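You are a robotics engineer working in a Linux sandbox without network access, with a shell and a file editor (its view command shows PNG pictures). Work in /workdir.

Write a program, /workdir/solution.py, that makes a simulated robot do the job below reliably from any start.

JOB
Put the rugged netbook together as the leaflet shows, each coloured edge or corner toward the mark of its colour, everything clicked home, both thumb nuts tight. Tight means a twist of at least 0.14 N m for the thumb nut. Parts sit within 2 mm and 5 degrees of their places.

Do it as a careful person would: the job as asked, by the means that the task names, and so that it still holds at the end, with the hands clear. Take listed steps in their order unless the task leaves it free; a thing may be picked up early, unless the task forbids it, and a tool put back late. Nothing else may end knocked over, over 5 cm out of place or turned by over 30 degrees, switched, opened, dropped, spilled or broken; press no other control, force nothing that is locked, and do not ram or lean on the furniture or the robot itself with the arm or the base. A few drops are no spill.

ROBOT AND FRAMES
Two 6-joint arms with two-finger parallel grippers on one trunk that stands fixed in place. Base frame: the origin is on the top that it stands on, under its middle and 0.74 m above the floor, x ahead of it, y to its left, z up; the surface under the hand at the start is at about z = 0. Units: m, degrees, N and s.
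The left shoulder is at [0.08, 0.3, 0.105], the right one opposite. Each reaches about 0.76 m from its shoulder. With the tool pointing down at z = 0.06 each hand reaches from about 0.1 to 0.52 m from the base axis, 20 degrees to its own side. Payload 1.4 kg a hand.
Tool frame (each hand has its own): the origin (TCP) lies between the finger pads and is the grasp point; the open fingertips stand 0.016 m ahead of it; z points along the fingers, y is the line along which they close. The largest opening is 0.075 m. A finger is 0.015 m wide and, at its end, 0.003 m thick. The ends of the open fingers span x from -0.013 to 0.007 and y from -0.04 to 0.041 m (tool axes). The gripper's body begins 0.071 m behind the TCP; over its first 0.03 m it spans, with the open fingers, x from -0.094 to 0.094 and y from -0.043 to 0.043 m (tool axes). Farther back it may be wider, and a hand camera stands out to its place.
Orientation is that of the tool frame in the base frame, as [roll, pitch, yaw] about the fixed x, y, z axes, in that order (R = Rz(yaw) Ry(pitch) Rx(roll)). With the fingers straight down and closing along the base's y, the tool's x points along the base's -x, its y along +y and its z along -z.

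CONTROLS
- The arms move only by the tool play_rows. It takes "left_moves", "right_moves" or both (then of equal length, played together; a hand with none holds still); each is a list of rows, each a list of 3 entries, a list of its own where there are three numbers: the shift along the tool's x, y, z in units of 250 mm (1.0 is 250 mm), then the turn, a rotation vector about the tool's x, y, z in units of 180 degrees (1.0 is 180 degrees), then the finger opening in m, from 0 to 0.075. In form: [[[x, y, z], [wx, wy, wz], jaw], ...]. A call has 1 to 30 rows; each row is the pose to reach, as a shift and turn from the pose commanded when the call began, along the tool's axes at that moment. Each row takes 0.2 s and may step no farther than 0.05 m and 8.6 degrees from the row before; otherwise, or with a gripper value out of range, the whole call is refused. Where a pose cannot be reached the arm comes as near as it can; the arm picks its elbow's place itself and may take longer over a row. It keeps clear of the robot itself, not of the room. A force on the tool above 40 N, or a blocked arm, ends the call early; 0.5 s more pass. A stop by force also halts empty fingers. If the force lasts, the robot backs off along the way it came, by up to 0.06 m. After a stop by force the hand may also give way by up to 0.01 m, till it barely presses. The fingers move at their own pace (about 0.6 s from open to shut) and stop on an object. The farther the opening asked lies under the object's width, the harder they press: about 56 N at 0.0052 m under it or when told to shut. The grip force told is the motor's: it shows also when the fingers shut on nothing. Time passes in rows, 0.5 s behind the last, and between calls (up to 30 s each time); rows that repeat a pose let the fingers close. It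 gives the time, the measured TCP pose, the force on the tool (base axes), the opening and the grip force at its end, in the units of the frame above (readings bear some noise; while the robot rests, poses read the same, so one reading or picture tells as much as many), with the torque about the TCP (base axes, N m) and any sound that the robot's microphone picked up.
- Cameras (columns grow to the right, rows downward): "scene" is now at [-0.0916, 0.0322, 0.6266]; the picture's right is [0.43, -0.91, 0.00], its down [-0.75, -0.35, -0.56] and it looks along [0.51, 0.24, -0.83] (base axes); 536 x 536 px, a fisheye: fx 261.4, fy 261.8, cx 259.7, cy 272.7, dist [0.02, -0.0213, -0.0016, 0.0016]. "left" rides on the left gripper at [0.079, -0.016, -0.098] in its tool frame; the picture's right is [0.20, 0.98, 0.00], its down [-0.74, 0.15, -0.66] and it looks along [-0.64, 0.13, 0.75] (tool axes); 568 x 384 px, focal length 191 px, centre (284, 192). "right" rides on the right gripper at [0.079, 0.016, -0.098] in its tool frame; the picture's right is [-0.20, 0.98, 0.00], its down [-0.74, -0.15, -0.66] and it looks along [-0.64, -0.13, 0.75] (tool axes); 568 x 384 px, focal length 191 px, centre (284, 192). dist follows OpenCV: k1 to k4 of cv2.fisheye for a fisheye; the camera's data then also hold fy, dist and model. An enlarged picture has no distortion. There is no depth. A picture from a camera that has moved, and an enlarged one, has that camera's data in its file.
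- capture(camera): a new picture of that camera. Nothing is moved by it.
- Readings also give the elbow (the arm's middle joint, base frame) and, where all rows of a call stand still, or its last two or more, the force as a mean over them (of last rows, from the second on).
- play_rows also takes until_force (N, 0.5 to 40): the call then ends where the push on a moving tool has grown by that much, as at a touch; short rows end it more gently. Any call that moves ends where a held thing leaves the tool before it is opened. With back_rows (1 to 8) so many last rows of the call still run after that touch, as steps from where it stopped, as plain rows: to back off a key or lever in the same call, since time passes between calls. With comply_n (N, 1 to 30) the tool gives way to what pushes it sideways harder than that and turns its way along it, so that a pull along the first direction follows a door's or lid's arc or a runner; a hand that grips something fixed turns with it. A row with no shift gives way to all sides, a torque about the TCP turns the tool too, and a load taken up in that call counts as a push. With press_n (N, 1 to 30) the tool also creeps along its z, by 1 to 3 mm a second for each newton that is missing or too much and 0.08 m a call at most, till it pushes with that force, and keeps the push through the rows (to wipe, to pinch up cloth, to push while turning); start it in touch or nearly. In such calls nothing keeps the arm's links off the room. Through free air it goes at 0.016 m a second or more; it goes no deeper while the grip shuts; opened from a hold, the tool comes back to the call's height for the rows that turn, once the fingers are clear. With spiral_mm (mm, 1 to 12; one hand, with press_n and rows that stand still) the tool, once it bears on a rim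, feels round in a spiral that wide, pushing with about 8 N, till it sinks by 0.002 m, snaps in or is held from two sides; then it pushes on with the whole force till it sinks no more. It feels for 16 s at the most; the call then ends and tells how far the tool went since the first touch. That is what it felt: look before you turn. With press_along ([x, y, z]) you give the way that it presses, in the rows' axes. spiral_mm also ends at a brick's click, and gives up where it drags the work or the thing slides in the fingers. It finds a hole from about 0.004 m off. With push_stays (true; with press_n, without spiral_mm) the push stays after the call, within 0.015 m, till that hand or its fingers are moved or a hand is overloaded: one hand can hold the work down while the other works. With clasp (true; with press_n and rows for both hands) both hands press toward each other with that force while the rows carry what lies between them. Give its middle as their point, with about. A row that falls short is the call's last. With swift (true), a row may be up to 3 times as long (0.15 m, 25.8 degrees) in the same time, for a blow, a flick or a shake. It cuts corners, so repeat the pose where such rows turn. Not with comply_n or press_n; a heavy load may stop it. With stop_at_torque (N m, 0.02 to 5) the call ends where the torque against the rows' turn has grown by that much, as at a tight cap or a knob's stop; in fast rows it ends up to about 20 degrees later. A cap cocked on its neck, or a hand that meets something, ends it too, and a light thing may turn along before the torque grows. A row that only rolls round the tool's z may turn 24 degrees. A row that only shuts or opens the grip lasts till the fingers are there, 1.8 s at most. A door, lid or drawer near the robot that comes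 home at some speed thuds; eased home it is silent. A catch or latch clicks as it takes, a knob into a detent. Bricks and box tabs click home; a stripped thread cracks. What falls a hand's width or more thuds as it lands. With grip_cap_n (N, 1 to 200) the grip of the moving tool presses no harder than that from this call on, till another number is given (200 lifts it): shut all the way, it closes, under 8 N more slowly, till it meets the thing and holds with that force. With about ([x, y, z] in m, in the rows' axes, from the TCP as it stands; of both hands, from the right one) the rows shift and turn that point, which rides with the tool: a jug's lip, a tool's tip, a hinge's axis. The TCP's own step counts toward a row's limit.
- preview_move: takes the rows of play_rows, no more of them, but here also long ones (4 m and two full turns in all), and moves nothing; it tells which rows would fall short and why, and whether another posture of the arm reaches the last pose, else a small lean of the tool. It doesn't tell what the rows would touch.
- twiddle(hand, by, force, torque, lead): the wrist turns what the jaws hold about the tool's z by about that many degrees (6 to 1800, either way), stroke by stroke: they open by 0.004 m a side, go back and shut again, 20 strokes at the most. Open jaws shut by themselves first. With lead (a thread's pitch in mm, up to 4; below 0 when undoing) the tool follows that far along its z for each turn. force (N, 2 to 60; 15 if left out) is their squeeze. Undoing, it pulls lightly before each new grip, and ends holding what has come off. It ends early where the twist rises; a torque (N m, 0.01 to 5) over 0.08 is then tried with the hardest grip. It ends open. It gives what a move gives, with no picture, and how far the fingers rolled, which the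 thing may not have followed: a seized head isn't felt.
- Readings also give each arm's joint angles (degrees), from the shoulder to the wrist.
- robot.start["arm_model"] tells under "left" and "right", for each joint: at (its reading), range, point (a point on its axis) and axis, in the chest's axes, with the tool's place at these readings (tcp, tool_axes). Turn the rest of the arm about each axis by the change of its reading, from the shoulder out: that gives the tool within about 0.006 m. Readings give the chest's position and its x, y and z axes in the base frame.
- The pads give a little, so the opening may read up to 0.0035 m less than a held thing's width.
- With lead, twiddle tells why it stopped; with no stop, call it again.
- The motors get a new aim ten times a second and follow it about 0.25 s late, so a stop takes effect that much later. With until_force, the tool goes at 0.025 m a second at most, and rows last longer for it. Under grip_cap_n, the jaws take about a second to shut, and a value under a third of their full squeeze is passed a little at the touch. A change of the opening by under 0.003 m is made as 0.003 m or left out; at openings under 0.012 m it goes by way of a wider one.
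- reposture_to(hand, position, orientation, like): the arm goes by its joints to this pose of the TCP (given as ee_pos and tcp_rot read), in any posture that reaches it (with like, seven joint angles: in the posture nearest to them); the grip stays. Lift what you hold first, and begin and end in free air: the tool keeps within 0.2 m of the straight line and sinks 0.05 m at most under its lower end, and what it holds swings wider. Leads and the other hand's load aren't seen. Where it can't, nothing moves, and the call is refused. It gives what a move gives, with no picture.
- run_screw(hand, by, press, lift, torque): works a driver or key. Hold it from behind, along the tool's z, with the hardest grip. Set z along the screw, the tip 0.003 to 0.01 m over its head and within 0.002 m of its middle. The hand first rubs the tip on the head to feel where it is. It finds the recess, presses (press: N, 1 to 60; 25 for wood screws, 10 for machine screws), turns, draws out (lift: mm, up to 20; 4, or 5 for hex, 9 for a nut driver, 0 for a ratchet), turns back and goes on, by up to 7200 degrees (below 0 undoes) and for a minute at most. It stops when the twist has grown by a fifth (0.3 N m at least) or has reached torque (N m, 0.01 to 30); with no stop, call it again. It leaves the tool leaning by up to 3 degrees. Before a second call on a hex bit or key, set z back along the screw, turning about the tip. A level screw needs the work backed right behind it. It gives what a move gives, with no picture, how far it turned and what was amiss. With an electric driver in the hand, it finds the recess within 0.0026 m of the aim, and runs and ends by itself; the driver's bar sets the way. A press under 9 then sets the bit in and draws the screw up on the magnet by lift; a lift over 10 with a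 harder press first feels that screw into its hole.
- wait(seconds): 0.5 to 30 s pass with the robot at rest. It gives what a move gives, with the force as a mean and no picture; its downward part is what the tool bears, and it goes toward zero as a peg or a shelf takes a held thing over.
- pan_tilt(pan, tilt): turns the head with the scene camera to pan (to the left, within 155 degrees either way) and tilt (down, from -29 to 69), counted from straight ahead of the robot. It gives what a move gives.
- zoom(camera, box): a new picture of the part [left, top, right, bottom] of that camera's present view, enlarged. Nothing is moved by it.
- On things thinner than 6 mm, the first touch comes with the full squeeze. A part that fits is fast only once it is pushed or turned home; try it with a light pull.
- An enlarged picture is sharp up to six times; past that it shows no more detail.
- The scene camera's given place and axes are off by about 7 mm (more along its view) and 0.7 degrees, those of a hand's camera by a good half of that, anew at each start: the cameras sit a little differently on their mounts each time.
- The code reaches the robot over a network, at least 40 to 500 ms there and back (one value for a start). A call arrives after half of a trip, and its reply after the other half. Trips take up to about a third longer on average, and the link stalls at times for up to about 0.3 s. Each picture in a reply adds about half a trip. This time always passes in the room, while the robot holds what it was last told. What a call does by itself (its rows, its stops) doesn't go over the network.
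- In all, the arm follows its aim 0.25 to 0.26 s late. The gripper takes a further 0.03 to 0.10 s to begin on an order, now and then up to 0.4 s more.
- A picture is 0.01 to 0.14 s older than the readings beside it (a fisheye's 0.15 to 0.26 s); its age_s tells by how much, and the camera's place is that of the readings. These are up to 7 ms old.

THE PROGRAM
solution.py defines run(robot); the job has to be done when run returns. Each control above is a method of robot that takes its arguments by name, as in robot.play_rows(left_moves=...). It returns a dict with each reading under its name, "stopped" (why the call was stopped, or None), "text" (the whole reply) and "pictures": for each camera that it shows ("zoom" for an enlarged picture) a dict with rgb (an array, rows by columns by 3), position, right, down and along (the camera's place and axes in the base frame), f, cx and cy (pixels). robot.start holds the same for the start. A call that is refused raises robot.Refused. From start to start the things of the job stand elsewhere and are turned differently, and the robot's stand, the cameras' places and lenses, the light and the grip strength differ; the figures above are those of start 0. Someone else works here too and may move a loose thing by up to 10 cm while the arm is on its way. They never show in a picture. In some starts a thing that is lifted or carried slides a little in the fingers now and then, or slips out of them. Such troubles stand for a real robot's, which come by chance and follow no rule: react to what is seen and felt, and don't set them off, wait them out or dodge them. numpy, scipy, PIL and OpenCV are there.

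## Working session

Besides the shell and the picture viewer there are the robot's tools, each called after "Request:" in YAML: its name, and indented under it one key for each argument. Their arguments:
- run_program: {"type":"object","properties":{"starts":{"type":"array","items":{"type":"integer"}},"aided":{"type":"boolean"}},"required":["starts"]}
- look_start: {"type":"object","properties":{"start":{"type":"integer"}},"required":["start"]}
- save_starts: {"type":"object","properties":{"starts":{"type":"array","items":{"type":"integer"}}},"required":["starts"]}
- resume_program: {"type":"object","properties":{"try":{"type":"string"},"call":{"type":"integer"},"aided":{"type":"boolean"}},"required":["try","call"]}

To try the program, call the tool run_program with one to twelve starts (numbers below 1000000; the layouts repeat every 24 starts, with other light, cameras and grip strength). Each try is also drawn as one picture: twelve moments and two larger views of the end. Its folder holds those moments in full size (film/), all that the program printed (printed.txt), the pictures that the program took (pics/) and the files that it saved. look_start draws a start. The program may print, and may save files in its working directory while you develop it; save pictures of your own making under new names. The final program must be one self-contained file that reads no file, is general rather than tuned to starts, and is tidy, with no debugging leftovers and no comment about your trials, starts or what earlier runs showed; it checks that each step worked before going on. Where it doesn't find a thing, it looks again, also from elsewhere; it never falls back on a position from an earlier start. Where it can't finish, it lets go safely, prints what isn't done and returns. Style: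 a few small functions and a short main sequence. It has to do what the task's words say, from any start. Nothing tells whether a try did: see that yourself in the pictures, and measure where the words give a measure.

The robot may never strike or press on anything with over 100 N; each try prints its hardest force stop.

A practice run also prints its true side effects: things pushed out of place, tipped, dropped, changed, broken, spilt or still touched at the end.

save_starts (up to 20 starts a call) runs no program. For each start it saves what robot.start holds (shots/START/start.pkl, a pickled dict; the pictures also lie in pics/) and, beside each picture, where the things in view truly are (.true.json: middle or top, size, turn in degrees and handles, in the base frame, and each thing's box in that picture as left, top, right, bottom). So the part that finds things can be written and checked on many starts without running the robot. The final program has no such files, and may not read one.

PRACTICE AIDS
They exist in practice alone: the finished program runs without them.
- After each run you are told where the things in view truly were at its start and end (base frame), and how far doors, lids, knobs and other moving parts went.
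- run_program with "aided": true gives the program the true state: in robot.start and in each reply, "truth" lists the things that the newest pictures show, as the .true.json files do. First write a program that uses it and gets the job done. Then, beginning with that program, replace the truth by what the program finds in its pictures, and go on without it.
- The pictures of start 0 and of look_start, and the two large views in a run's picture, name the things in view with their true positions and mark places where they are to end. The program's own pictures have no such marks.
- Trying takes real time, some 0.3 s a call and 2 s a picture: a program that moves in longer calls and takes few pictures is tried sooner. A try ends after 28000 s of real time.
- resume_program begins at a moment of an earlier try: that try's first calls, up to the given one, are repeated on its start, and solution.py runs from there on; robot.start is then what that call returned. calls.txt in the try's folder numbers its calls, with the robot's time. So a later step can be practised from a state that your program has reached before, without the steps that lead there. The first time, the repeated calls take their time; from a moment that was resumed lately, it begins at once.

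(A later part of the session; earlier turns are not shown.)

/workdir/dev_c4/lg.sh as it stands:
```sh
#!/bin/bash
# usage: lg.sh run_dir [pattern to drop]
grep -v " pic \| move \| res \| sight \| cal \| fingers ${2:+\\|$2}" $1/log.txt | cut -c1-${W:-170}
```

```bash
cd /workdir && cat dev/survey.py dev/main.py
```

```text
from scipy.optimize import least_squares
from plan import *


# ---------------------------------------------------------------- the state of the job

class Part:
    def __init__(self, kind, place):
        self.kind, self.shape, self.weight = kind, SHAPES[kind], KINDS[kind].weight
        self.place, self.home, self.seated = place, place, False


class Job:
    """The arms, the furniture, the netbook with what is in it so far, and the parts that are still loose."""

    def __init__(self, robot):
        self.robot, self.furniture, self.head = robot, [(STANDS, np.eye(4))], np.eye(4)
        self.arms = [Arm(robot, side, self.furniture) for side in ('left', 'right')]
        self.netbook, self.built, self.mat, self.at_work = None, NETBOOK, None, None
        self.loose, self.todo, self.tried = [], SEATS[:], []

    def things(self, but=None):
        """All that lies on the bench, as (shape, pose) pairs."""
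        return [(self.built, self.netbook), *[(p.shape, p.place) for p in self.loose if p is not but]]

    def screens(self, but=None):
        """All that hides the mats, except the parts of one kind."""
        return [*self.furniture, (HULL, self.netbook), *[(p.shape, p.place) for p in self.loose if p.kind != but]]

    def clicked(self):
        return any(arm.clicked for arm in self.arms)

    def in_netbook(self, part):
        return HULL.gaps(apply(inv(self.netbook), part.place[None, :3, 3]) * [1, 1, 0])[0] < 0

    def lacking(self, kind):
        return sum(seat.kind == kind for seat in self.todo) - sum(part.kind == kind for part in self.loose)

    def use(self, arm):
        """Clears the way for this arm; for None, both arms are parked."""
        for other in self.arms:
            if other is not arm:
                other.park()
        self.at_work = arm
        return arm

    def finish(self, seat, part):
        blocks = [(apply(seat.place, lower), apply(seat.place, upper), *rest) for lower, upper, *rest in part.shape.blocks]
        self.built = Shape(self.built.blocks + blocks, 2 * MM)
        self.loose.remove(part)
        self.tried.clear()
        self.todo = [other for other in self.todo if other is not seat]


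def seen_from(view, things):
    return [*view.blind, *[(shape, inv(view.place) @ place) for shape, place in things]]


# ---------------------------------------------------------------- calibration

def find_fingers(arm):
    """Finds where the camera sits relative to the fingertips; returns the share of their edges that were seen."""
    arm.mount = arm.told_mount
    view, guess = arm.look([arm.hand()[:3, 3] + 0.012 * UP], 0.04), inv(arm.mount)
    fits = [fit(view, fingers(arm.width), guess, spread(5, 0.4), [], (6, 4, 3, 2, 1, 0.6), guess @ pose(shift))
            for shift in product((-8 * MM, -3 * MM, 3 * MM, 8 * MM), repeat=3)]
    tips, share, _ = max(fits, key=lambda found: found[1])
    arm.mount = inv(tips)
    log('fingers', share, arm.mount[:3, 3] * 1e3)
    return share


def viewpoints(arm, netbook, count):
    """Varied postures from which the camera overlooks the netbook."""
    found = []
    for x, y, yaw, lean in product(np.arange(0.18, 0.39, 0.04), np.arange(-0.24, 0.25, 0.04), range(-180, 180, 30), (0, -15)):
        hand = flat(x, netbook[1, 3] + y, 0.08, yaw) @ pose(rotation=turn([0, np.radians(lean), 0]))
        seen, angles = apply(inv(hand @ arm.mount), netbook[:3, 3]), arm.solve(hand)
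        if (arm.chain.room(angles) > 3 and seen[2] > 0.85 * np.linalg.norm(seen) and arm.inward * hand[1, 3] < 0.1
                and ball_gap(arm.balls(angles), arm.furniture) > 0.02):
            found.append((seen[2], angles))
    nearest = min(distance for distance, _ in found)
    found = np.array([angles for distance, angles in found if distance < nearest + 0.1])
    chosen = [found[np.abs(found - arm.ready).max(1).argmin()]]
    while len(chosen) < count:
        gaps = np.linalg.norm((found[:, None] - chosen) * [1, 1.5, 1.5, 2, 2, 0.6], axis=2).min(1)
        chosen.append(found[gaps.argmax()])
    return sorted(chosen, key=lambda angles: angles[5])


def sight_netbook(job, view, radius, yaws):
    """Finds the netbook in a view whose place is known only roughly: its pose there, share and covariance."""
    for drop in (0, 0.012, -0.012):
        _, guess = search(view, job.built, inv(view.place) @ job.netbook @ flat(z=drop), radius, yaws, view.blind)
        found = fit(view, job.built, guess, spread(10, 3), view.blind, (10, 8, 6, 4, 2, 1, 1))
        if found[1] > 0.75:
            break
    log('sight', found[1])
    return found


def calibrate(job):
    """Looks at the netbook from several postures, and fits the joints' errors and the netbook's place to that."""
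    sightings, rough = [], job.netbook
    for arm in job.arms:
        for angles in viewpoints(job.use(arm), rough, 4):
            arm.travel(angles)
            found = sight_netbook(job, arm.look(), 0.05, range(-9, 10, 3))
            sightings += [(arm, arm.angles, *found)] * bool(found[1] > 0.65)
        if sum(sighting[0] is arm for sighting in sightings) < 2:
            raise Mishap(f"the {arm.side} camera doesn't see the netbook")

    def adopt(values):
        for arm, errors in zip(job.arms, values[3:].reshape(2, 2, 6)):
            arm.offsets, arm.gains = errors[0] * np.radians(1.5), 1 + errors[1] * 0.012
        job.netbook = rough @ flat(*values[:2] * 0.03, 0, values[2] * 3)

    def misses(values):
        adopt(values)
        return np.concatenate([values, *[
            np.linalg.solve(np.linalg.cholesky(covariance + np.diag(spread(0.4, 0.12) ** 2)),
                            between(seen, inv(arm.hand(angles) @ arm.mount) @ job.netbook))
            for arm, angles, seen, _, covariance in sightings]])

    adopt(least_squares(misses, np.zeros(27), loss='soft_l1', f_scale=2, max_nfev=25).x)
    log('N', job.netbook[:3, 3] * 1e3, yaw_of(job.netbook), between(rough, job.netbook) * U)


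# ---------------------------------------------------------------- surveying the bench

TILES = [(-53, 48), (-16, 42), (23, 43), (59, 48), (27, 69), (-25, 69)]


def head_look(job, pan, tilt, half=90):
    """An enlarged picture of the middle of the scene camera's view."""
    job.robot.pan_tilt(pan=float(pan), tilt=float(tilt))
    job.robot.wait(seconds=0.5)
    x, y = (job.robot.start['pictures']['scene'][key] for key in ('cx', 'cy'))
    view = View(*job.robot.zoom(camera='scene', box=[x - half, y - half, x + half, y + half])['pictures'].values())
    view.place, view.blind = view.told @ job.head, []
    return view


def head_sighting(job, radius, yaws):
    """Aims the scene camera at the netbook; returns the view and the netbook's pose in it."""
    x, y, z = job.netbook[:3, 3] - [-0.08, 0, 0.63]
    view = head_look(job, np.degrees(np.arctan2(y, x)), np.degrees(np.arctan2(-z, np.hypot(x, y))), 60 + 300 * radius)
    seen, share, _ = sight_netbook(job, view, radius, yaws)
    if share < 0.5:
        raise Mishap("the netbook isn't seen")
    return view, seen


def find_netbook(job, radius):
    view, seen = head_sighting(job, radius, range(-32, 33, 4))
    found = view.place @ seen
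    job.netbook = flat(*found[:2, 3], BOARD_HEIGHT, yaw_of(found))


def patches(grid, mask, rows, columns):
    """The grid's points in each sizeable patch that is left when the mask is opened by such a rectangle."""
    opened = cv2.morphologyEx(mask.astype(np.uint8), cv2.MORPH_OPEN, np.ones((rows, columns)), borderValue=0)
    labels = cv2.connectedComponents(opened)[1]
    found = [grid[labels == k] for k, size in enumerate(np.bincount(labels.ravel())) if k and size > 600]
    if not found:
        raise Mishap("the bench isn't made out")
    return found


def find_furniture(job, views):
    """Finds the bench's edges with what stands beyond them, the leaflet and the pink mat."""
    grid = plane_grid(flat(0.42, 0.05), (0.46, 0.82), 4 * MM, 0)
    rgb, nearness = np.zeros(grid.shape, np.float32), np.zeros(grid.shape[:2])
    for view in views:
        points = apply(inv(view.place), grid)
        central = unit(points)[..., 2] * view.holds(view.pixels(points))
        better = central > nearness
        rgb[better], nearness[better] = view.colours(view.pixels(points))[better], central[better]
    found = cv2.medianBlur(balanced(rgb, nearness > 0), 5)
    blue, pink = near_hue(found, BLUE, 0.17) & (nearness > 0), near_hue(found, PINK, 0.14)
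    bench = np.concatenate(patches(grid, blue, 5, 5))
    (_, right, _), (far, left, _) = np.percentile(bench, [0.05, 99.95], axis=0) / MM
    rest = ~blue & (grid[..., 0] < far * MM) & (grid[..., 1] > right * MM) & (grid[..., 1] < left * MM)
    sheet = max(patches(grid, rest, 81, 21), key=lambda points: points[:, 0].max())
    edge = sheet[sheet[:, 0] < sheet[:, 0].min() + 0.03]
    (x, y), _, yaw = cv2.minAreaRect(max(patches(grid, pink, 3, 3), key=len)[:, :2].astype(np.float32))
    job.mat = flat(x, y, 0, (yaw + 45) % 90 - 45)
    room = Shape([slab(*sides, -50, top, UNKNOWN, False) for *sides, top in [
        (-200, 1000, -1000, right - 20, 900), (far + 15, 1000, -1000, 1000, 900), (-200, 1000, left + 60, 1000, 300),
        (-200, 1000, -1000, right, 3), (far, 1000, -1000, 1000, 3), (-200, 1000, left, 1000, 3), (-400, -60, -1000, 1000, 3)]])
    job.furniture[1:] = [(room, np.eye(4)), (LEAFLET, flat(sheet[:, 0].min(), edge[:, 1].mean()))]
    log('furniture', far, left, right, job.furniture[2][1][:2, 3] * 1e3, job.mat[:2, 3] * 1e3, yaw_of(job.mat))


def blots(view, hidden):
    """The middle, length and breadth of each patch on the bench that differs from the mats."""
    grid = plane_grid(inv(view.place) @ flat(0.36, 0.07), (0.42, 0.72), 2 * MM, 6 * MM)
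    found, *_ = rectify(view, grid, seen_from(view, hidden))
    mask = cv2.morphologyEx((np.linalg.norm(found, axis=2) > 0.22).astype(np.uint8), cv2.MORPH_CLOSE, np.ones((2, 2)))
    for outline in cv2.findContours(mask, cv2.RETR_EXTERNAL, cv2.CHAIN_APPROX_SIMPLE)[0]:
        (column, row), sides, _ = cv2.minAreaRect(outline)
        if cv2.contourArea(outline) > 15 and min(sides) > 3:
            yield flat(0.36, 0.07) @ flat(*(np.array([column, row]) - np.array(grid.shape[1::-1]) // 2) * 2 * MM), \
                np.sort(sides) * 2 * MM


def identify(job, view, kind, middle, radius, hidden):
    """Fits a part of this kind near the middle of a blot; returns it with a rating, which is 0 where it doesn't fit."""
    shape, others, (turns, _, perch, *_) = SHAPES[kind], seen_from(view, hidden), KINDS[kind]
    on_mat = PINK_MAT.gaps(apply(inv(job.mat), middle[None, :3, 3]))[0] < MM
    guess = inv(view.place) @ middle @ flat(z=perch * MM if on_mat else 0)
    radius += np.linalg.norm(shape.corners.min(0)[:2] + shape.corners.max(0)[:2]) / 2
    _, guess = search(view, shape, guess, radius, range(0, 360 // turns if turns < 3 else 1, 10), others)
    place, share, _ = fit(view, shape, guess, spread((5, 5, 0.1), (0.1, 0.1, 5)), others, (6, 4, 3, 2))
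    alike, _ = search(view, shape, place, 2 * MM, [0], others)
    log('cand', kind, float(alike), share, (view.place @ place)[:2, 3] * 1e3, yaw_of(view.place @ place))
    rating = alike + share / 2 - 0.2 * (perch == 0 if on_mat else perch > 5)
    return rating * (alike > 0.6 and share > 0.45), Part(kind, view.place @ place)


def find_parts(job, views):
    """Adds the lacking parts that the views show on the bench: first those that lie free, then those that don't."""
    for free in (True, False):
        hidden, found = job.screens(), []
        wanted = {kind: np.sort(np.ptp(SHAPES[kind].corners, axis=0)[:2]) for kind in SHAPES if job.lacking(kind) > 0}
        for view in views if wanted else []:
            for middle, sides in blots(view, hidden):
                nearness = [unit(apply(inv(other.place), middle[:3, 3]))[2] for other in (view, *views)]
                for kind, size in wanted.items():
                    fitting = (sides > 0.7 * size).all() and (sides < 1.1 * size + 0.018).all()
                    if fitting and nearness[0] > max(nearness) - 0.02 if free else (sides > 0.4 * size).all():
                        found.append(identify(job, view, kind, middle, abs(sides[1] - size[1]) / 2 + 0.012, hidden))
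        for rating, part in sorted(found, key=lambda pair: -pair[0]):
            taken = any(ball_gap(np.r_[part.place[:3, 3], 0.02 if other.kind == part.kind else 0.008][None],
                                 [(other.shape, other.place)]) < 0 for other in job.loose)
            if rating > 1.08 and job.lacking(part.kind) > 0 and not taken:
                job.loose.append(part)
                log('found', part.kind, rating, part.place[:3, 3] * 1e3, yaw_of(part.place))


def outlook(arm, target):
    """The posture that gives the hand's camera the best sight of a point on the bench, or None."""
    hands = [arm.base @ flat(yaw=bearing) @ flat(distance, 0, 0.11, twist) @ pose(rotation=turn([0, np.radians(lean), 0]))
             for bearing, distance, twist, lean in product(range(-84, 85, 12), (0.22, 0.29, 0.36), range(-90, 91, 30),
                                                           (0, -15, -30))]
    seen = np.array([apply(inv(hand @ arm.mount), target) for hand in hands])
    for k in np.argsort(np.linalg.norm(unit(seen) - [0, -0.3, 0.95], axis=1) + 2 * np.abs(seen[:, 2] - 0.25))[:300]:
        angles, eye = arm.solve(hands[k]), (hands[k] @ arm.mount)[:3, 3]
        sight = np.c_[np.linspace(eye, target + 0.01 * UP, 30), np.zeros(30)]
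        if arm.chain.room(angles) > 3 and ball_gap(np.r_[arm.balls(angles), sight], arm.furniture) > 5 * MM:
            if arm.route(arm.ready, angles)[0] > 5 * MM:
                return angles


def sweep(job):
    """Goes over the bench with the hands' cameras while parts are lacking, beginning where the head sees least."""
    targets = [(0.14, 0.56), *apply(job.furniture[2][1], [[0.1, 0.28, 0], [0.1, -0.28, 0]])[:, :2], (0.14, -0.4),
               (0.4, 0.56), (0.22, 0.36), (0.46, 0.25), (0.46, 0), (0.5, -0.3), (0.28, -0.18), (0.14, 0.05)]
    for x, y in targets:
        if any(job.lacking(kind) > 0 for kind in SHAPES):
            arm, target = job.arms[int(y < 0)], np.array([x, y, 0])
            arm.jaw, arm.drift = WIDE, np.eye(4)
            if (angles := outlook(arm, target)) is not None:
                job.use(arm).travel(angles)
                view = arm.look([target], 0.18)
                find_parts(job, [view])
                log('sweep', x, y, [kind for kind in SHAPES if job.lacking(kind)])
                show('sweep', view, seen_from(view, job.things()[1:]))
from work import *


# ---------------------------------------------------------------- planning the next move

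def free_spots(job, part):
    """Places on the blue mat with room for the part, the most comfortable first."""
    things, found = [*job.screens(), (PINK_MAT, job.mat)], []
    outline, turns = part.shape.edges[::12, :3] * [1, 1, 0] + 2 * MM * UP, KINDS[part.kind].turns
    for x, y, yaw in product(np.arange(0.12, 0.5, 0.03), np.arange(-0.45, 0.6, 0.03), range(0, 360 // turns, 45)):
        spot, reaches = flat(x, y, 0, yaw), np.hypot(x - 0.06, y - np.array([0.3, -0.3]))
        if ball_gap(np.c_[apply(spot, outline), np.zeros(len(outline))], things) > 0.025:
            found.append((np.abs(reaches - 0.3).min() + 0.5 * np.abs(reaches - 0.3).max(), spot))
    return [spot for _, spot in sorted(found, key=lambda pair: pair[0])]


def relay(job, part, starts, ends):
    """The easiest move to a spot on the bench from which the part can go on, with the strain of both moves."""
    options = []
    for spot in free_spots(job, part)[:48]:
        middles = holds(job.arms, part.kind, spot, job.things(part), 8 * MM, among={*starts, *ends})
        first, second = easiest(starts, middles), easiest(middles, ends)
        if first and second:
            options.append((max(first[0], second[0]) + 4, *first[1:]))
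        if len(options) > 7:
            break
    return min(options, key=lambda option: option[0], default=None)


def manner(hold):
    return hold.arm.side, *hold.grasp[:2, 1].round(), *(hold.grasp[:2, 3] / 0.012).round()


def choose(job, seat):
    """The part to take for the seat and its holds at the start and the end, which may be a spot on the bench."""
    parts, options = [part for part in job.loose if part.kind == seat.kind], []
    parts = [part for part in parts if job.in_netbook(part)] or parts
    for part in parts:
        starts = holds(job.arms, seat.kind, part.place, job.things(part), (3 if job.in_netbook(part) else 8) * MM)
        ends = holds(job.arms, seat.kind, job.netbook @ seat.place, job.things(part), 3 * MM,
                     lift=(KINDS[seat.kind].proud + 2.3) * MM)
        starts = {key: hold._replace(strain=hold.strain + job.tried.count(manner(hold))) for key, hold in starts.items()}
        move = easiest(starts, ends)
        log('direct', seat.kind, len(starts), len(ends), move and move[0])
        if not move or move[0] > 12:
            move = min(filter(None, [move, relay(job, part, starts, ends)]), key=lambda option: option[0], default=None)
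        options += [(*move, part)] if move else []
    if not options:
        raise Mishap(f"no way is found to bring the {seat.kind} to its seat")
    return min(options, key=lambda option: option[0])[1:]


def bring(job, seat):
    """Moves a part one step toward the seat: into it, or to a spot on the bench."""
    start, end, part = choose(job, seat)
    log('=====', seat.kind, start.arm.side, start.width * 1e3, 'strain', start.strain, end.strain, 'lean', np.degrees(np.arccos(min(1, end.hand[2, 2]))))
    job.tried.append(manner(start))
    if pick(job, part, start):
        part.place = end.hand @ inv(end.grasp)
        if job.in_netbook(part):
            set_in(job, seat, end)
        else:
            lay_down(job, end.arm, part.place)


def fill(job, seat):
    """Puts a part into the seat and makes it fast."""
    for _ in range(10):
        try:
            if not any(part.kind == seat.kind for part in job.loose):
                look_for(job, seat.kind)
            if not any(part.seated for part in job.loose):
                bring(job, seat)
            for part in [part for part in job.loose if part.seated]:
                (tighten if seat.kind == 'nut' else secure)(job, seat, part)
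                return job.finish(seat, part)
        except (Mishap, job.robot.Refused) as trouble:
            print(f'{seat.kind}: {trouble}')
            log('MISHAP', trouble)
            recover(job)
    raise Mishap(f"the {seat.kind} can't be fitted")


def let_go(job):
    """Puts back what a hand still holds, frees the fingers and parks the arms."""
    for arm in job.arms:
        if arm.held:
            arm.rise(0.02, rests=5)
        if arm.held and arm.width > 4 * MM:
            lay_down(job, arm, arm.held.home)
        elif arm.held:
            job.loose.remove(arm.held)
            arm.held = None
        elif arm.hand()[2, 3] < CRUISE:
            arm.grip(arm.width + 0.008, grip_cap_n=200)
            arm.rise(0.03)
    job.use(None)


def recover(job):
    """Clears the hands after a mishap, and looks whether the netbook has been moved."""
    let_go(job)
    before = job.netbook
    find_netbook(job, 0.12)
    log('netbook', between(before, job.netbook) * U)
    if np.abs(between(before, job.netbook) * [1, 1, 1, 0, 0, 0.15]).max() < 5 * MM:
        job.netbook = before


def look_for(job, kind):
    """Surveys the bench anew."""
    job.use(None)
    find_parts(job, [head_look(job, *tile) for tile in TILES])
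    sweep(job)
    if not any(part.kind == kind for part in job.loose):
        raise Mishap(f'no {kind} is seen')


def prepare(job):
    """Calibrates the cameras and the arms, and finds the netbook, the furniture and the parts."""
    for arm in job.arms:
        find_fingers(arm)
    job.use(None)
    job.netbook = flat(0.29, 0.12, BOARD_HEIGHT, -90)
    find_netbook(job, 0.16)
    view, seen = head_sighting(job, 0.03, range(-4, 5, 2))
    views = [head_look(job, *tile) for tile in TILES]
    find_furniture(job, views)
    calibrate(job)
    job.head = inv(view.told) @ job.netbook @ inv(seen)
    log('head', between(np.eye(4), job.head) * U)
    for tile in views:
        tile.place = tile.told @ job.head
    find_furniture(job, views)
    find_parts(job, views)
    sweep(job)
    return views
```

```bash
cd /workdir && cat dev/work.py; cat dev/devlog.py dev/off.py dev/lg.sh
```

```text
from survey import *


# ---------------------------------------------------------------- looking closely

def spin(kind):
    """Whether a turn of such a part about its upright shows; as a factor for the doubt about that turn."""
    return 0.001 if KINDS[kind].turns > 2 else 1


def measure(view, part, guess, doubt, others):
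    """Fits the part near the guess or else askew; returns its place and the share of its edges that were seen."""
    place, share, _ = best_fit(view, part.shape, guess, doubt, others, (3, 2, 1, 0.6), 6, 0.75)
    if share < 0.6:
        doubt = spread((6, 6, 4), (12, 12, 25 * spin(part.kind)))
        askew = best_fit(view, part.shape, guess @ flat(z=0.004), doubt, others, (5, 3, 2, 1, 0.6), 40, 0.75)
        log('askew', share, askew[1], between(guess, askew[0]) * U)
        place, share, _ = askew if askew[1] > share + 0.15 else (place, share, _)
    return view.place @ place, share


def locate(job, arm, part, radius):
    """Finds a part on the bench within radius of where it is thought to lie; returns the share of its edges seen."""
    view = arm.look(apply(part.place, part.shape.corners), radius + 0.008)
    guess, turns, tilt = inv(view.place) @ part.place, KINDS[part.kind].turns, 5 if part.kind == 'heat sink' else 0.7
    if radius:
        yaws = [0] if turns > 2 else range(-12, 13, 4) if radius < 0.05 else range(0, 360 // turns, 6)
        alike, guess = search(view, part.shape, guess, radius, yaws, seen_from(view, job.screens(part.kind)))
        log('search', part.kind, radius, float(alike))
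        if alike < 0.6:
            show('nofind', view, [(part.shape, guess)])
            return 0
    place, share = measure(view, part, guess, spread((6, 6, 5), (tilt, tilt, 4 * spin(part.kind))), view.blind)
    log('locate', part.kind, share, between(part.place, place) * U, place[:3, 3] * 1e3)
    log('TRUE', part.kind, place)
    show('locate', view, [(part.shape, inv(view.place) @ place)])
    if share > 0.45:
        part.place = place
    return share * (share > 0.45)


def rummage(job, view, kind, target, radius):
    """Looks near the target for a part that may lie askew on other things; returns it with a rating."""
    shape, turns, found = SHAPES[kind], KINDS[kind].turns, []
    others = seen_from(view, [*job.furniture, *job.things()])
    for height in (0, 0.012, BOARD_HEIGHT + 0.004, BOARD_HEIGHT + 0.017):
        guess = inv(view.place) @ flat(*target[:2], height)
        first, guess = search(view, shape, guess, radius, range(0, 360 // turns if turns < 3 else 1, 6), others, True)
        place, share = measure(view, Part(kind, guess), guess, spread((6, 6, 6), (5, 5, 5 * spin(kind))), others)
        alike, _ = search(view, shape, inv(view.place) @ place, 2 * MM, [0], others)
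        log('rummage', kind, height, float(first), float(alike), share, place[:3, 3] * 1e3, yaw_of(place), np.degrees(np.arccos(place[2, 2])))
        found.append(((alike + share / 2) * (alike > 0.5 and share > 0.5), Part(kind, place)))
    return max(found, key=lambda pair: pair[0])


def register(job, arm, view, doubt, part):
    """Corrects the arm's idea of where its hand is by what the view shows of the netbook round the part."""
    guess, others = inv(view.place) @ job.netbook, seen_from(view, [(part.shape, part.place)])
    place, share, _ = fit(view, job.built, guess, spread(doubt, doubt / 6), others, (doubt + 2, doubt / 2 + 1.5, 1.5, 1))
    log('register', share, between(guess, place) * U)
    if share < 0.5:
        show('noreg', view, [(job.built, place)])
        raise Mishap("the netbook isn't seen where it stood")
    arm.drift = job.netbook @ inv(view.place @ place) @ arm.drift
    view.place = arm.hand() @ arm.mount


def regauge(job, arm, view, reach):
    """Measures how the held part sits between the fingers, where it may have slid."""
    part, closing, guess = arm.held, np.abs(arm.grasp[:3, 1]) > 0.7, inv(arm.grasp @ arm.mount)
    doubt = spread(np.where(closing, 0.3, max(reach / 2, 1.5)), np.where(closing, reach, 0.3) * [1, 1, spin(part.kind)])
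    place, share, _ = best_fit(view, part.shape, guess, doubt, seen_from(view, [(job.built, job.netbook)]),
                               (reach, 0.6 * reach, 1, 0.6, 0.6), 8, 0.6)
    log('regauge', share, between(guess, place) * U)
    show('held', view, [(part.shape, place), (job.built, inv(view.place) @ job.netbook)])
    if share < 0.35:
        raise Mishap(f"the {part.kind} isn't seen between the fingers")
    arm.grasp, part.place = inv(arm.mount @ place), view.place @ place
    log('TRUE', part.kind, part.place)


def sight_load(job, arm, doubt):
    """Looks at the netbook and at the part that the hand holds over it."""
    arm.held.place = arm.hand() @ inv(arm.grasp)
    view = arm.look(apply(arm.held.place, arm.held.shape.corners), 0.2 if doubt > 3 else 0.04)
    register(job, arm, view, doubt, arm.held)
    regauge(job, arm, view, max(doubt, 2))


def inspect(job, arm, part, doubt=2):
    """Measures where a part lies in the netbook."""
    view = arm.look(apply(part.place, part.shape.corners), 0.2 if doubt > 3 else 0.04)
    register(job, arm, view, doubt, part)
    place, share = measure(view, part, inv(view.place) @ part.place, spread((3, 3, 2), (2, 2, 4 * spin(part.kind))),
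                           seen_from(view, [(job.built, job.netbook)]))
    log('inspect', part.kind, share, between(part.place, place) * U)
    log('TRUE', part.kind, place)
    show('inspect', view, [(part.shape, inv(view.place) @ place), (job.built, inv(view.place) @ job.netbook)])
    if share < 0.4:
        job.loose.remove(part)
        raise Mishap(f"the {part.kind} isn't seen where it was put")
    part.place = place


def misfit(kind, goal, place):
    """How far the part's guides lie to the side of where they should, and how far the highest one lies above it."""
    off, lever, turns = between(goal, place), KINDS[kind].lever * MM, KINDS[kind].turns
    twist = (off[5] + np.pi / turns) % (2 * np.pi / turns) - np.pi / turns
    tilt = np.linalg.norm((inv(goal) @ place)[:2, 2])
    log('misfit', off * U)
    return np.linalg.norm(off[:2]) + lever * abs(twist) / 2, off[2] + lever * tilt / 2


# ---------------------------------------------------------------- taking parts and putting them down

def settle(arm, goal, rise, tolerance, lever):
    """Corrects the posture until the shoulder alone would lower the hand to the goal; returns how far it was off."""
    errors = []
    for attempt in range(16):
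        landing = arm.swung(arm.angles, goal[2, 3])
        miss = np.r_[goal[:3, 3] - arm.hand(landing)[:3, 3], turn_of(goal @ inv(arm.hand(landing)))]
        error = np.linalg.norm(miss[:2]) + abs(miss[5]) * lever * MM
        above, tilt = arm.hand()[2, 3] - goal[2, 3], np.degrees(np.linalg.norm(miss[3:5]))
        errors.append(error + max(above - 2 * rise, 0))
        log('align', attempt, miss * U, 'above', above * 1e3)
        if error > 5 * MM or tilt > 1.5 + attempt / 10 or not 0.4 * rise < above < rise + 5 * MM:
            arm.adjust(arm.straight(arm.angles, arm.swung(arm.reach(goal), goal[2, 3] + rise), 0.008))
        elif error > tolerance * (1 + attempt / 8):
            steps = np.linalg.solve(arm.chain.jacobian(landing)[np.ix_([2, 0, 1, 5], [1, 3, 4, 5])], miss[[2, 0, 1, 5]])
            arm.adjust([arm.angles + np.r_[0, 0, 0, steps[1:]]])
        else:
            return errors[0]
    raise Mishap(f"the {arm.side} hand doesn't settle")


def descend(arm, height):
    """Lowers the hand to about this height, the last bit in small steps, unless something is in the way."""
    arm.lower(height + 2 * MM)
    for _ in range(6):
        if arm.hand()[2, 3] > height + 0.5 * MM:
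            remaining = arm.swung(arm.angles, height) - arm.angles
            arm.send([arm.command + np.clip(0.7 * remaining, 0.0015, 0.005) * [0, 1, 0, 0, 0, 0]])


def take(job, arm, part, hold):
    """From above the part, brings the fingers round it and shuts them."""
    goal, top = part.place @ hold.grasp, part.shape.corners[:, 2].max() - hold.grasp[2, 3]
    arm.jaw = min(widest(goal, hold.width, job.things(part)), WIDE)
    arm.adjust(arm.line(flat(z=top + 0.007) @ goal))
    settle(arm, goal, 6 * MM, 1.2 * MM, hold.width / MM / 2)
    descend(arm, goal[2, 3])
    arm.grip(0.0)
    slip = between(hold.grasp, inv(part.place) @ arm.hand())
    log('gripped', slip * U, arm.width * 1e3, hold.width * 1e3, arm.reply[arm.side + '_grip_force'])
    if not -5 * MM < arm.width - hold.width < 1.5 * MM or slip[2] > min(0.7 * top, 4 * MM):
        raise Mishap(f"the fingers didn't close on the {part.kind} as they should")
    arm.held, arm.grasp = part, nudge(hold.grasp, slip * [1, 0, 1, 0, 1, 0])


def lift(job, arm):
    """Raises the held part, with a pull that stays light if the part is stuck in the netbook."""
    part, before = arm.held, arm.hand()
    arm.rise(0.02, rests=3)
    if job.in_netbook(part) and arm.hand()[2, 3] < before[2, 3] + 0.005:
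        arm.follow(arm.line(before))
        release(job, arm)
        part.seated = arm.clicked = True
        raise Mishap(f'the {part.kind} is fast already')


def pick(job, part, hold):
    """Goes to the part and takes it; returns False if it lies otherwise now, so that a new plan is needed."""
    arm, planned = job.use(hold.arm), hold.hand @ inv(hold.grasp)
    arm.jaw, arm.drift, part.place = min(hold.width + 0.024, WIDE), np.eye(4), planned
    arm.travel(arm.reach(flat(z=0.035) @ hold.hand))
    if job.in_netbook(part):
        inspect(job, arm, part, 5)
    elif not (share := locate(job, arm, part, 0.025)):
        arm.rise(0.05, rests=3)
        if not locate(job, arm, part, 0.12):
            job.loose.remove(part)
        return False
    elif share < 0.8 or 0.008 < np.linalg.norm(between(planned, part.place)[:3]) < 0.018:
        arm.adjust(arm.line(flat(z=0.025) @ part.place @ hold.grasp))
        locate(job, arm, part, 0)
    if np.linalg.norm(between(planned, part.place) * [1, 1, 1, 0.2, 0.2, 0.07]) > 0.018:
        return False
    part.home = part.home if job.in_netbook(part) else part.place
    take(job, arm, part, hold)
    lift(job, arm)
    return True


def release(job, arm):
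    """Opens the fingers as far as there is room, and rises."""
    part, arm.held = arm.held, None
    part.place = arm.hand() @ inv(arm.grasp)
    arm.grip(widest(arm.hand(), arm.width + 1.2 * MM, job.things(part)))
    arm.rise(part.shape.corners[:, 2].max() - arm.grasp[2, 3] + 0.012, rests=3)


def lay_down(job, arm, place):
    """Puts the held part down on the bench."""
    part, goal = arm.held, place @ arm.grasp
    arm.travel(arm.reach(flat(z=0.012) @ goal))
    arm.adjust(arm.line(flat(z=0.008) @ goal))
    descend(arm, goal[2, 3] - 0.004)
    log('laid', between(goal, arm.hand()) * U)
    release(job, arm)
    part.place = flat(*part.place[:2, 3], place[2, 3], yaw_of(part.place))


# ---------------------------------------------------------------- setting parts into the netbook

def wiggle(arm):
    """Shakes the wrist a little, to help a part that rests on the edge of its guides to slide in."""
    ways = np.array([[1, 0, 1], [0, 1, -1], [-1, 0, 1], [0, -1, -1], [0.5, 0, 0.5], [0, 0.5, 0], [0, 0, 0]])
    arm.send([arm.command + np.r_[0, 0, 0, way * (arm.play[3:] + 0.02)] for way in ways for _ in range(2)], rests=1)


def enter(arm, level, depth):
    """Lowers the held part into its guides, which begin so far above the hand's level at their bottom."""
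    def above():
        return arm.hand()[2, 3] - level

    descend(arm, level + max(depth - 4 * MM, -0.5 * MM))
    log('touch', above() * 1e3, 'depth', depth * 1e3)
    if above() > max(depth - 2 * MM, 2.5 * MM):
        wiggle(arm)
        log('wiggled', above() * 1e3)
    if 2 * MM < above() < depth - 1.5 * MM:
        arm.rise(-above() - 2 * MM, rests=3)
        log('sunk', above() * 1e3)
    if above() > 1.5 * MM:
        arm.press(6)
        log('eased', above() * 1e3)


def stop_for(job, arm, goal):
    """The pose above the goal in which the held part stops, on its catch or as the fingers can't go lower."""
    for height in np.arange(KINDS[arm.held.kind].proud, 20, 0.5) * MM:
        if finger_gap(flat(z=height) @ goal @ arm.grasp, arm.width + 1.2 * MM, job.things(arm.held)) > 0:
            break
    return flat(z=height) @ goal


def insert(job, seat, hold):
    """Carries the held part to its seat and sets it in, trying again till it is seen to lie within its guides."""
    arm, goal = hold.arm, hold.hand @ inv(hold.grasp)
    entry = flat(z=job.netbook[2, 3] + seat.entry - goal[2, 3]) @ goal
    arm.travel(arm.reach(flat(z=0.02) @ entry @ arm.grasp))
    for attempt in range(6):
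        for look in range(4):
            sight_load(job, arm, 1.5 if look else 5)
            if settle(arm, entry @ arm.grasp, 0.006, 0.6 * MM, KINDS[seat.kind].lever) < 2.5 * MM and look:
                break
        stop = stop_for(job, arm, goal)
        depth = entry[2, 3] - stop[2, 3]
        if depth < -2.5 * MM:
            raise Mishap(f'the {seat.kind} is held too low')
        enter(arm, (stop @ arm.grasp)[2, 3], depth)
        if job.clicked():
            return
        sight_load(job, arm, 1.5)
        aside, above = misfit(seat.kind, stop, arm.held.place)
        log('SEATED', attempt, aside * 1e3, above * 1e3, depth * 1e3)
        if (aside < 2.5 * MM and above < depth - 2 * MM
                or depth < 5 * MM and aside < (1.2 + attempt / 4) * MM and above < max(depth, 0) + 1.5 * MM):
            return
        arm.rise(max(depth - above, 0) + 0.012, rests=3)
    raise Mishap(f"the {seat.kind} doesn't go into its seat")


def set_in(job, seat, hold):
    """Sets the held part into its seat, presses it home if it can't stand there loose, and lets go."""
    arm, part = hold.arm, hold.arm.held
    for each in job.arms:
        each.clicked = False
    insert(job, seat, hold)
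    if KINDS[seat.kind].push == 'held' and not job.clicked():
        arm.press(10, 15, 20, 26, 32)
    release(job, arm)
    part.place, part.seated = hold.hand @ inv(hold.grasp), True
    inspect(job, arm, part)


def hover(job, arm, part, hand):
    """Brings this arm's open hand to a pose over the part in the netbook, and measures where the part lies."""
    if arm is not job.at_work or np.abs(arm.reach(hand) - arm.angles).max() > 0.3:
        job.use(arm).jaw, arm.drift = 0.04, np.eye(4)
        arm.travel(arm.reach(hand))
        inspect(job, arm, part, 5)


def push_home(job, seat, part, forces):
    """Presses on the middle of the seated part with the shut fingertips."""
    top = job.netbook @ seat.place @ flat(z=1 - part.shape.cast(UP, -UP[None])[0][0])
    options = holds(job.arms, 'fingertips', top, job.things(part), 0, 3 * MM, near=job.at_work).values()
    if not options:
        raise Mishap(f"the {seat.kind} can't be reached to press it")
    hold = min(options, key=lambda hold: hold.strain)
    arm, rise = hold.arm, max(part.place[2, 3] - (job.netbook @ seat.place)[2, 3], 0) + 0.006
    log('push', arm.side, np.degrees(arm.solve(hold.hand) - arm.angles), hold.strain, arm.strength(arm.solve(hold.hand)))
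    hover(job, arm, part, flat(z=rise + 0.015) @ hold.hand)
    arm.grip(0.0)
    settle(arm, hold.hand, rise, 1.5 * MM, 0)
    arm.lower(top[2, 3] - 2 * MM)
    before = arm.hand()[2, 3] - top[2, 3]
    arm.press(*forces)
    log('PUSHED', before * 1e3, between(hold.hand, arm.hand()) * U, job.clicked())
    arm.rise(0.012)
    arm.jaw = 0.04
    arm.rise(0.012, rests=3)


def secure(job, seat, part):
    """Checks how the part lies in its seat, and pushes it home if it isn't yet."""
    clicks = KINDS[seat.kind].push
    for pushes in range(4):
        aside, above = misfit(seat.kind, job.netbook @ seat.place, part.place)
        log('CHECK', seat.kind, aside * 1e3, above * 1e3, job.clicked())
        if (above < 1.2 * MM or pushes > 1) if job.clicked() else aside < 1.5 * MM and above < 1.8 * MM and not clicks:
            return
        if not job.clicked() and (aside > 3 * MM or pushes > 1):
            break
        push_home(job, seat, part, (15,) if job.clicked() else (10, 15, 20, 26, 32, 38) if clicks else (8,))
        inspect(job, job.at_work, part)
    part.seated = False
    raise Mishap(f"the {seat.kind} doesn't lie in its seat")


# ---------------------------------------------------------------- the thumb nuts

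PITCH = 0.8 * MM
TIGHT = 0.3  # N m as read, of which the joints' friction makes up about 0.07


def stroke_for(job, place):
    """The arm that can turn a nut at this place the farthest, and the hand's poses for that clockwise stroke."""
    hands, runs = np.array([place @ flat(z=3.5 * MM, yaw=-yaw) for yaw in range(0, 720, 7)]), []
    for arm in job.arms:
        angles = arm.solve(hands)
        clear = np.minimum(arm.chain.room(angles), arm.chain.room(arm.solve(flat(z=0.015) @ hands))) > 4
        clear[clear] = [ball_gap(arm.balls(posture), job.furniture) > 5 * MM for posture in angles[clear]]
        runs += [(arm, hands[first:last]) for first, last in np.flatnonzero(np.diff(np.r_[0, clear, 0])).reshape(-1, 2)]
    return max(runs, key=lambda run: len(run[1]))


def turn_nut(arm, hands, height, squeeze):
    """Gives a nut at this height above its seat one stroke; returns whether the wrist felt it tight.

    The fingers slide on a tight nut, so their squeeze limits the twist.
    """
    postures = arm.solve(flat(z=height) @ hands)
    now = np.abs(postures[:, 5] - arm.angles[5]).argmin()
    arm.follow([*arm.solve(flat(z=height + 3 * MM) @ hands[now::-1]), postures[0]], ease=True)
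    arm.grip(0.0, grip_cap_n=squeeze, rests=5)
    if not 0.016 < arm.width < 0.022:
        raise Mishap("the fingers didn't close on the nut")
    for piece in np.array_split(postures[1:], len(hands) // 6 if height < 1.3 * MM else 1):
        arm.follow(piece, rests=2)
        twist = arm.reply[arm.side + '_torque'][2]
        log('TW', twist, arm.width * 1e3, arm.reply[arm.side + '_grip_force'], (arm.hand() - hands[0])[2, 3] * 1e3)
        if twist > TIGHT:
            break
    arm.grip(0.04, grip_cap_n=200)
    return twist > TIGHT


def tighten(job, seat, part):
    """Turns the nut down until it is felt to be tight and seen to be down."""
    goal, tight, squeeze = job.netbook @ seat.place, False, 40
    arm, hands = stroke_for(job, goal)
    log('STROKE', arm.side, 7 * (len(hands) - 1))
    hover(job, arm, part, flat(z=0.022) @ hands[0])
    for _ in range(7):
        aside, height = misfit('nut', goal, part.place)
        log('NUT', tight, aside * 1e3, height * 1e3)
        if tight and height < 1.3 * MM:
            return
        if aside > 2.5 * MM:
            part.seated = False
            raise Mishap("the nut isn't on its stud")
        arm.jaw = 0.04
        sunk = np.arange(0, 2.8 * MM, PITCH * 7 * (len(hands) - 1) / 360)
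        tight = any(turn_nut(arm, hands, max(height - depth, 0), squeeze) for depth in sunk)
        squeeze += 6 * (height < 1.3 * MM)
        arm.rise(0.02, rests=3)
        inspect(job, arm, part)
    raise Mishap("the nut doesn't get tight")
import numpy as np, os, cv2, time
T0=time.time()
np.set_printoptions(precision=2,suppress=True,linewidth=250)
S=dict(f=None,t=0.,n=0,on=False)
def log(tag,*a):
    if not S['on']: return
    if S['f'] is None: S['f']=open('log.txt','w')
    if tag=='truth':
        S['truth']=a[0].get('truth'); return
    if tag=='TRUE':
        T=S.get('truth')
        if not T: return
        import truth as tr
        from vis import between
        T=T['things'] if isinstance(T,dict) else T
        if not S.get('shown'): S['shown']=1; print('TRUTH',T,file=S['f'],flush=True)
        kind,place=a; c=[t for t in T if tr.NAMES.get(t['name'])==kind]
        if c:
            t=min(c,key=lambda t:np.linalg.norm(np.array(t['centre'])-place[:3,3]))
            print('%.0f'%S['t'],'TRUE',kind,(np.array(t['centre'])*1e3).round(1),t['yaw'],'tilt',t['tilt'],t['foot_top_z'],'mine',(place[:3,3]*1e3).round(1),file=S['f'],flush=True)
        return
    if tag=='reply':
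        r=a[0]; S['t']=r.get('t',S['t'])
        open('texts.txt','a').write(r.get('text','')+'\n\n')
        odd={k:v for k,v in r.items() if not k.startswith(('left_','right_','chest','head')) and k not in('t','text','pictures','truth','arm_model','stops so far') and 'joints allow' not in k and v}
        if odd: print('%.1f'%S['t'],'REPLY',odd,file=S['f'],flush=True)
        return
    print('%.0f/%.0f'%(S['t'],time.time()-T0),tag,*[('%.2f'%x if isinstance(x,(float,np.floating)) else x) for x in a],file=S['f'],flush=True)
def show(tag,view,scene):
    if not S['on']: return
    from tools import draw
    S['n']+=1; os.makedirs('ov',exist_ok=True)
    cv2.imwrite('ov/%03d_%s.jpg'%(S['n'],tag.replace(' ','_')),draw(view,scene,s=1,others=getattr(view,'blind',()),rot=hasattr(view,'blind') and bool(view.blind)),[cv2.IMWRITE_JPEG_QUALITY,88])
    log('pic',S['n'],tag)
U=[1e3,1e3,1e3,57.3,57.3,57.3]
from main import *
from tools import draw
import json,glob,re,pickle,os,sys
from PIL import Image
np.set_printoptions(precision=2,suppress=True,linewidth=200)
def pic(path):
    d=json.load(open(path[:-4]+'.json')); d['rgb']=np.array(Image.open(path).convert('RGB')); return d
_c={}
def rawpath(run,ov):
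    if run not in _c: _c[run]={f:cv2.resize(cv2.imread(f)[::-1,::-1],(71,48),interpolation=cv2.INTER_AREA).mean(2).ravel() for f in glob.glob(f'/workdir/runs/{run}/pics/*.png')}
    o=cv2.resize(cv2.imread(glob.glob(f'/workdir/runs/{run}/ov/{ov:03d}_*.jpg')[0]),(71,48),interpolation=cv2.INTER_AREA).astype(float).mean(2).ravel()
    return max(_c[run],key=lambda f:np.corrcoef(_c[run][f]**.6,o)[0,1])
def netbook(run):
    w=[float(x) for x in re.findall(r'-?\d+\.?\d*',[l for l in open(f'/workdir/runs/{run}/log.txt') if ' N [' in l][0].split(' N ')[1])]
    return flat(w[0]*MM,w[1]*MM,w[2]*MM,w[3])
def view_net(run,ov):
    v=View(pic(rawpath(run,ov))); v.blind=[]; N=netbook(run)
    best=max((fit(v,NETBOOK,inv(v.told)@N,spread(15,4),[],(10,8,6,4,2,1,1),inv(v.told)@N@flat(x,y,z)) for x,y,z in product((-.012,0,.012),(-.012,0,.012),(-.006,.006))),key=lambda f:f[1])
    return v,fit(v,NETBOOK,best[0],spread(15,4),[],(1,1,.6,.6))[0],best[1]
import truth,devlog,time
def offjob(run):
    st=int(run.split('start')[-1]); job=Job(truth.Fake(st%24)); job.netbook=netbook(run); V=[]
    for rgb,f,c,told,place in pickle.load(open(f'/workdir/runs/{run}/views.pkl','rb')):
        v=View.__new__(View); v.rgb,v.f,v.centre,v.told,v.place,v.blind=rgb.astype(np.float32),f,c,told,place,[]; v.size=np.array(rgb.shape[1::-1]); V.append(v)
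    find_furniture(job,V); job.loose=[Part(k,P) for k,P in truth.parts(st)]
    return job,V
#!/bin/bash
# usage: lg.sh run_dir [pattern to drop]
grep -v " pic \| move \| res \| sight \| cal \| fingers \| cand \| found \| route \| furniture ${2:+\\|$2}" $1/log.txt | cut -c1-${W:-170}
```

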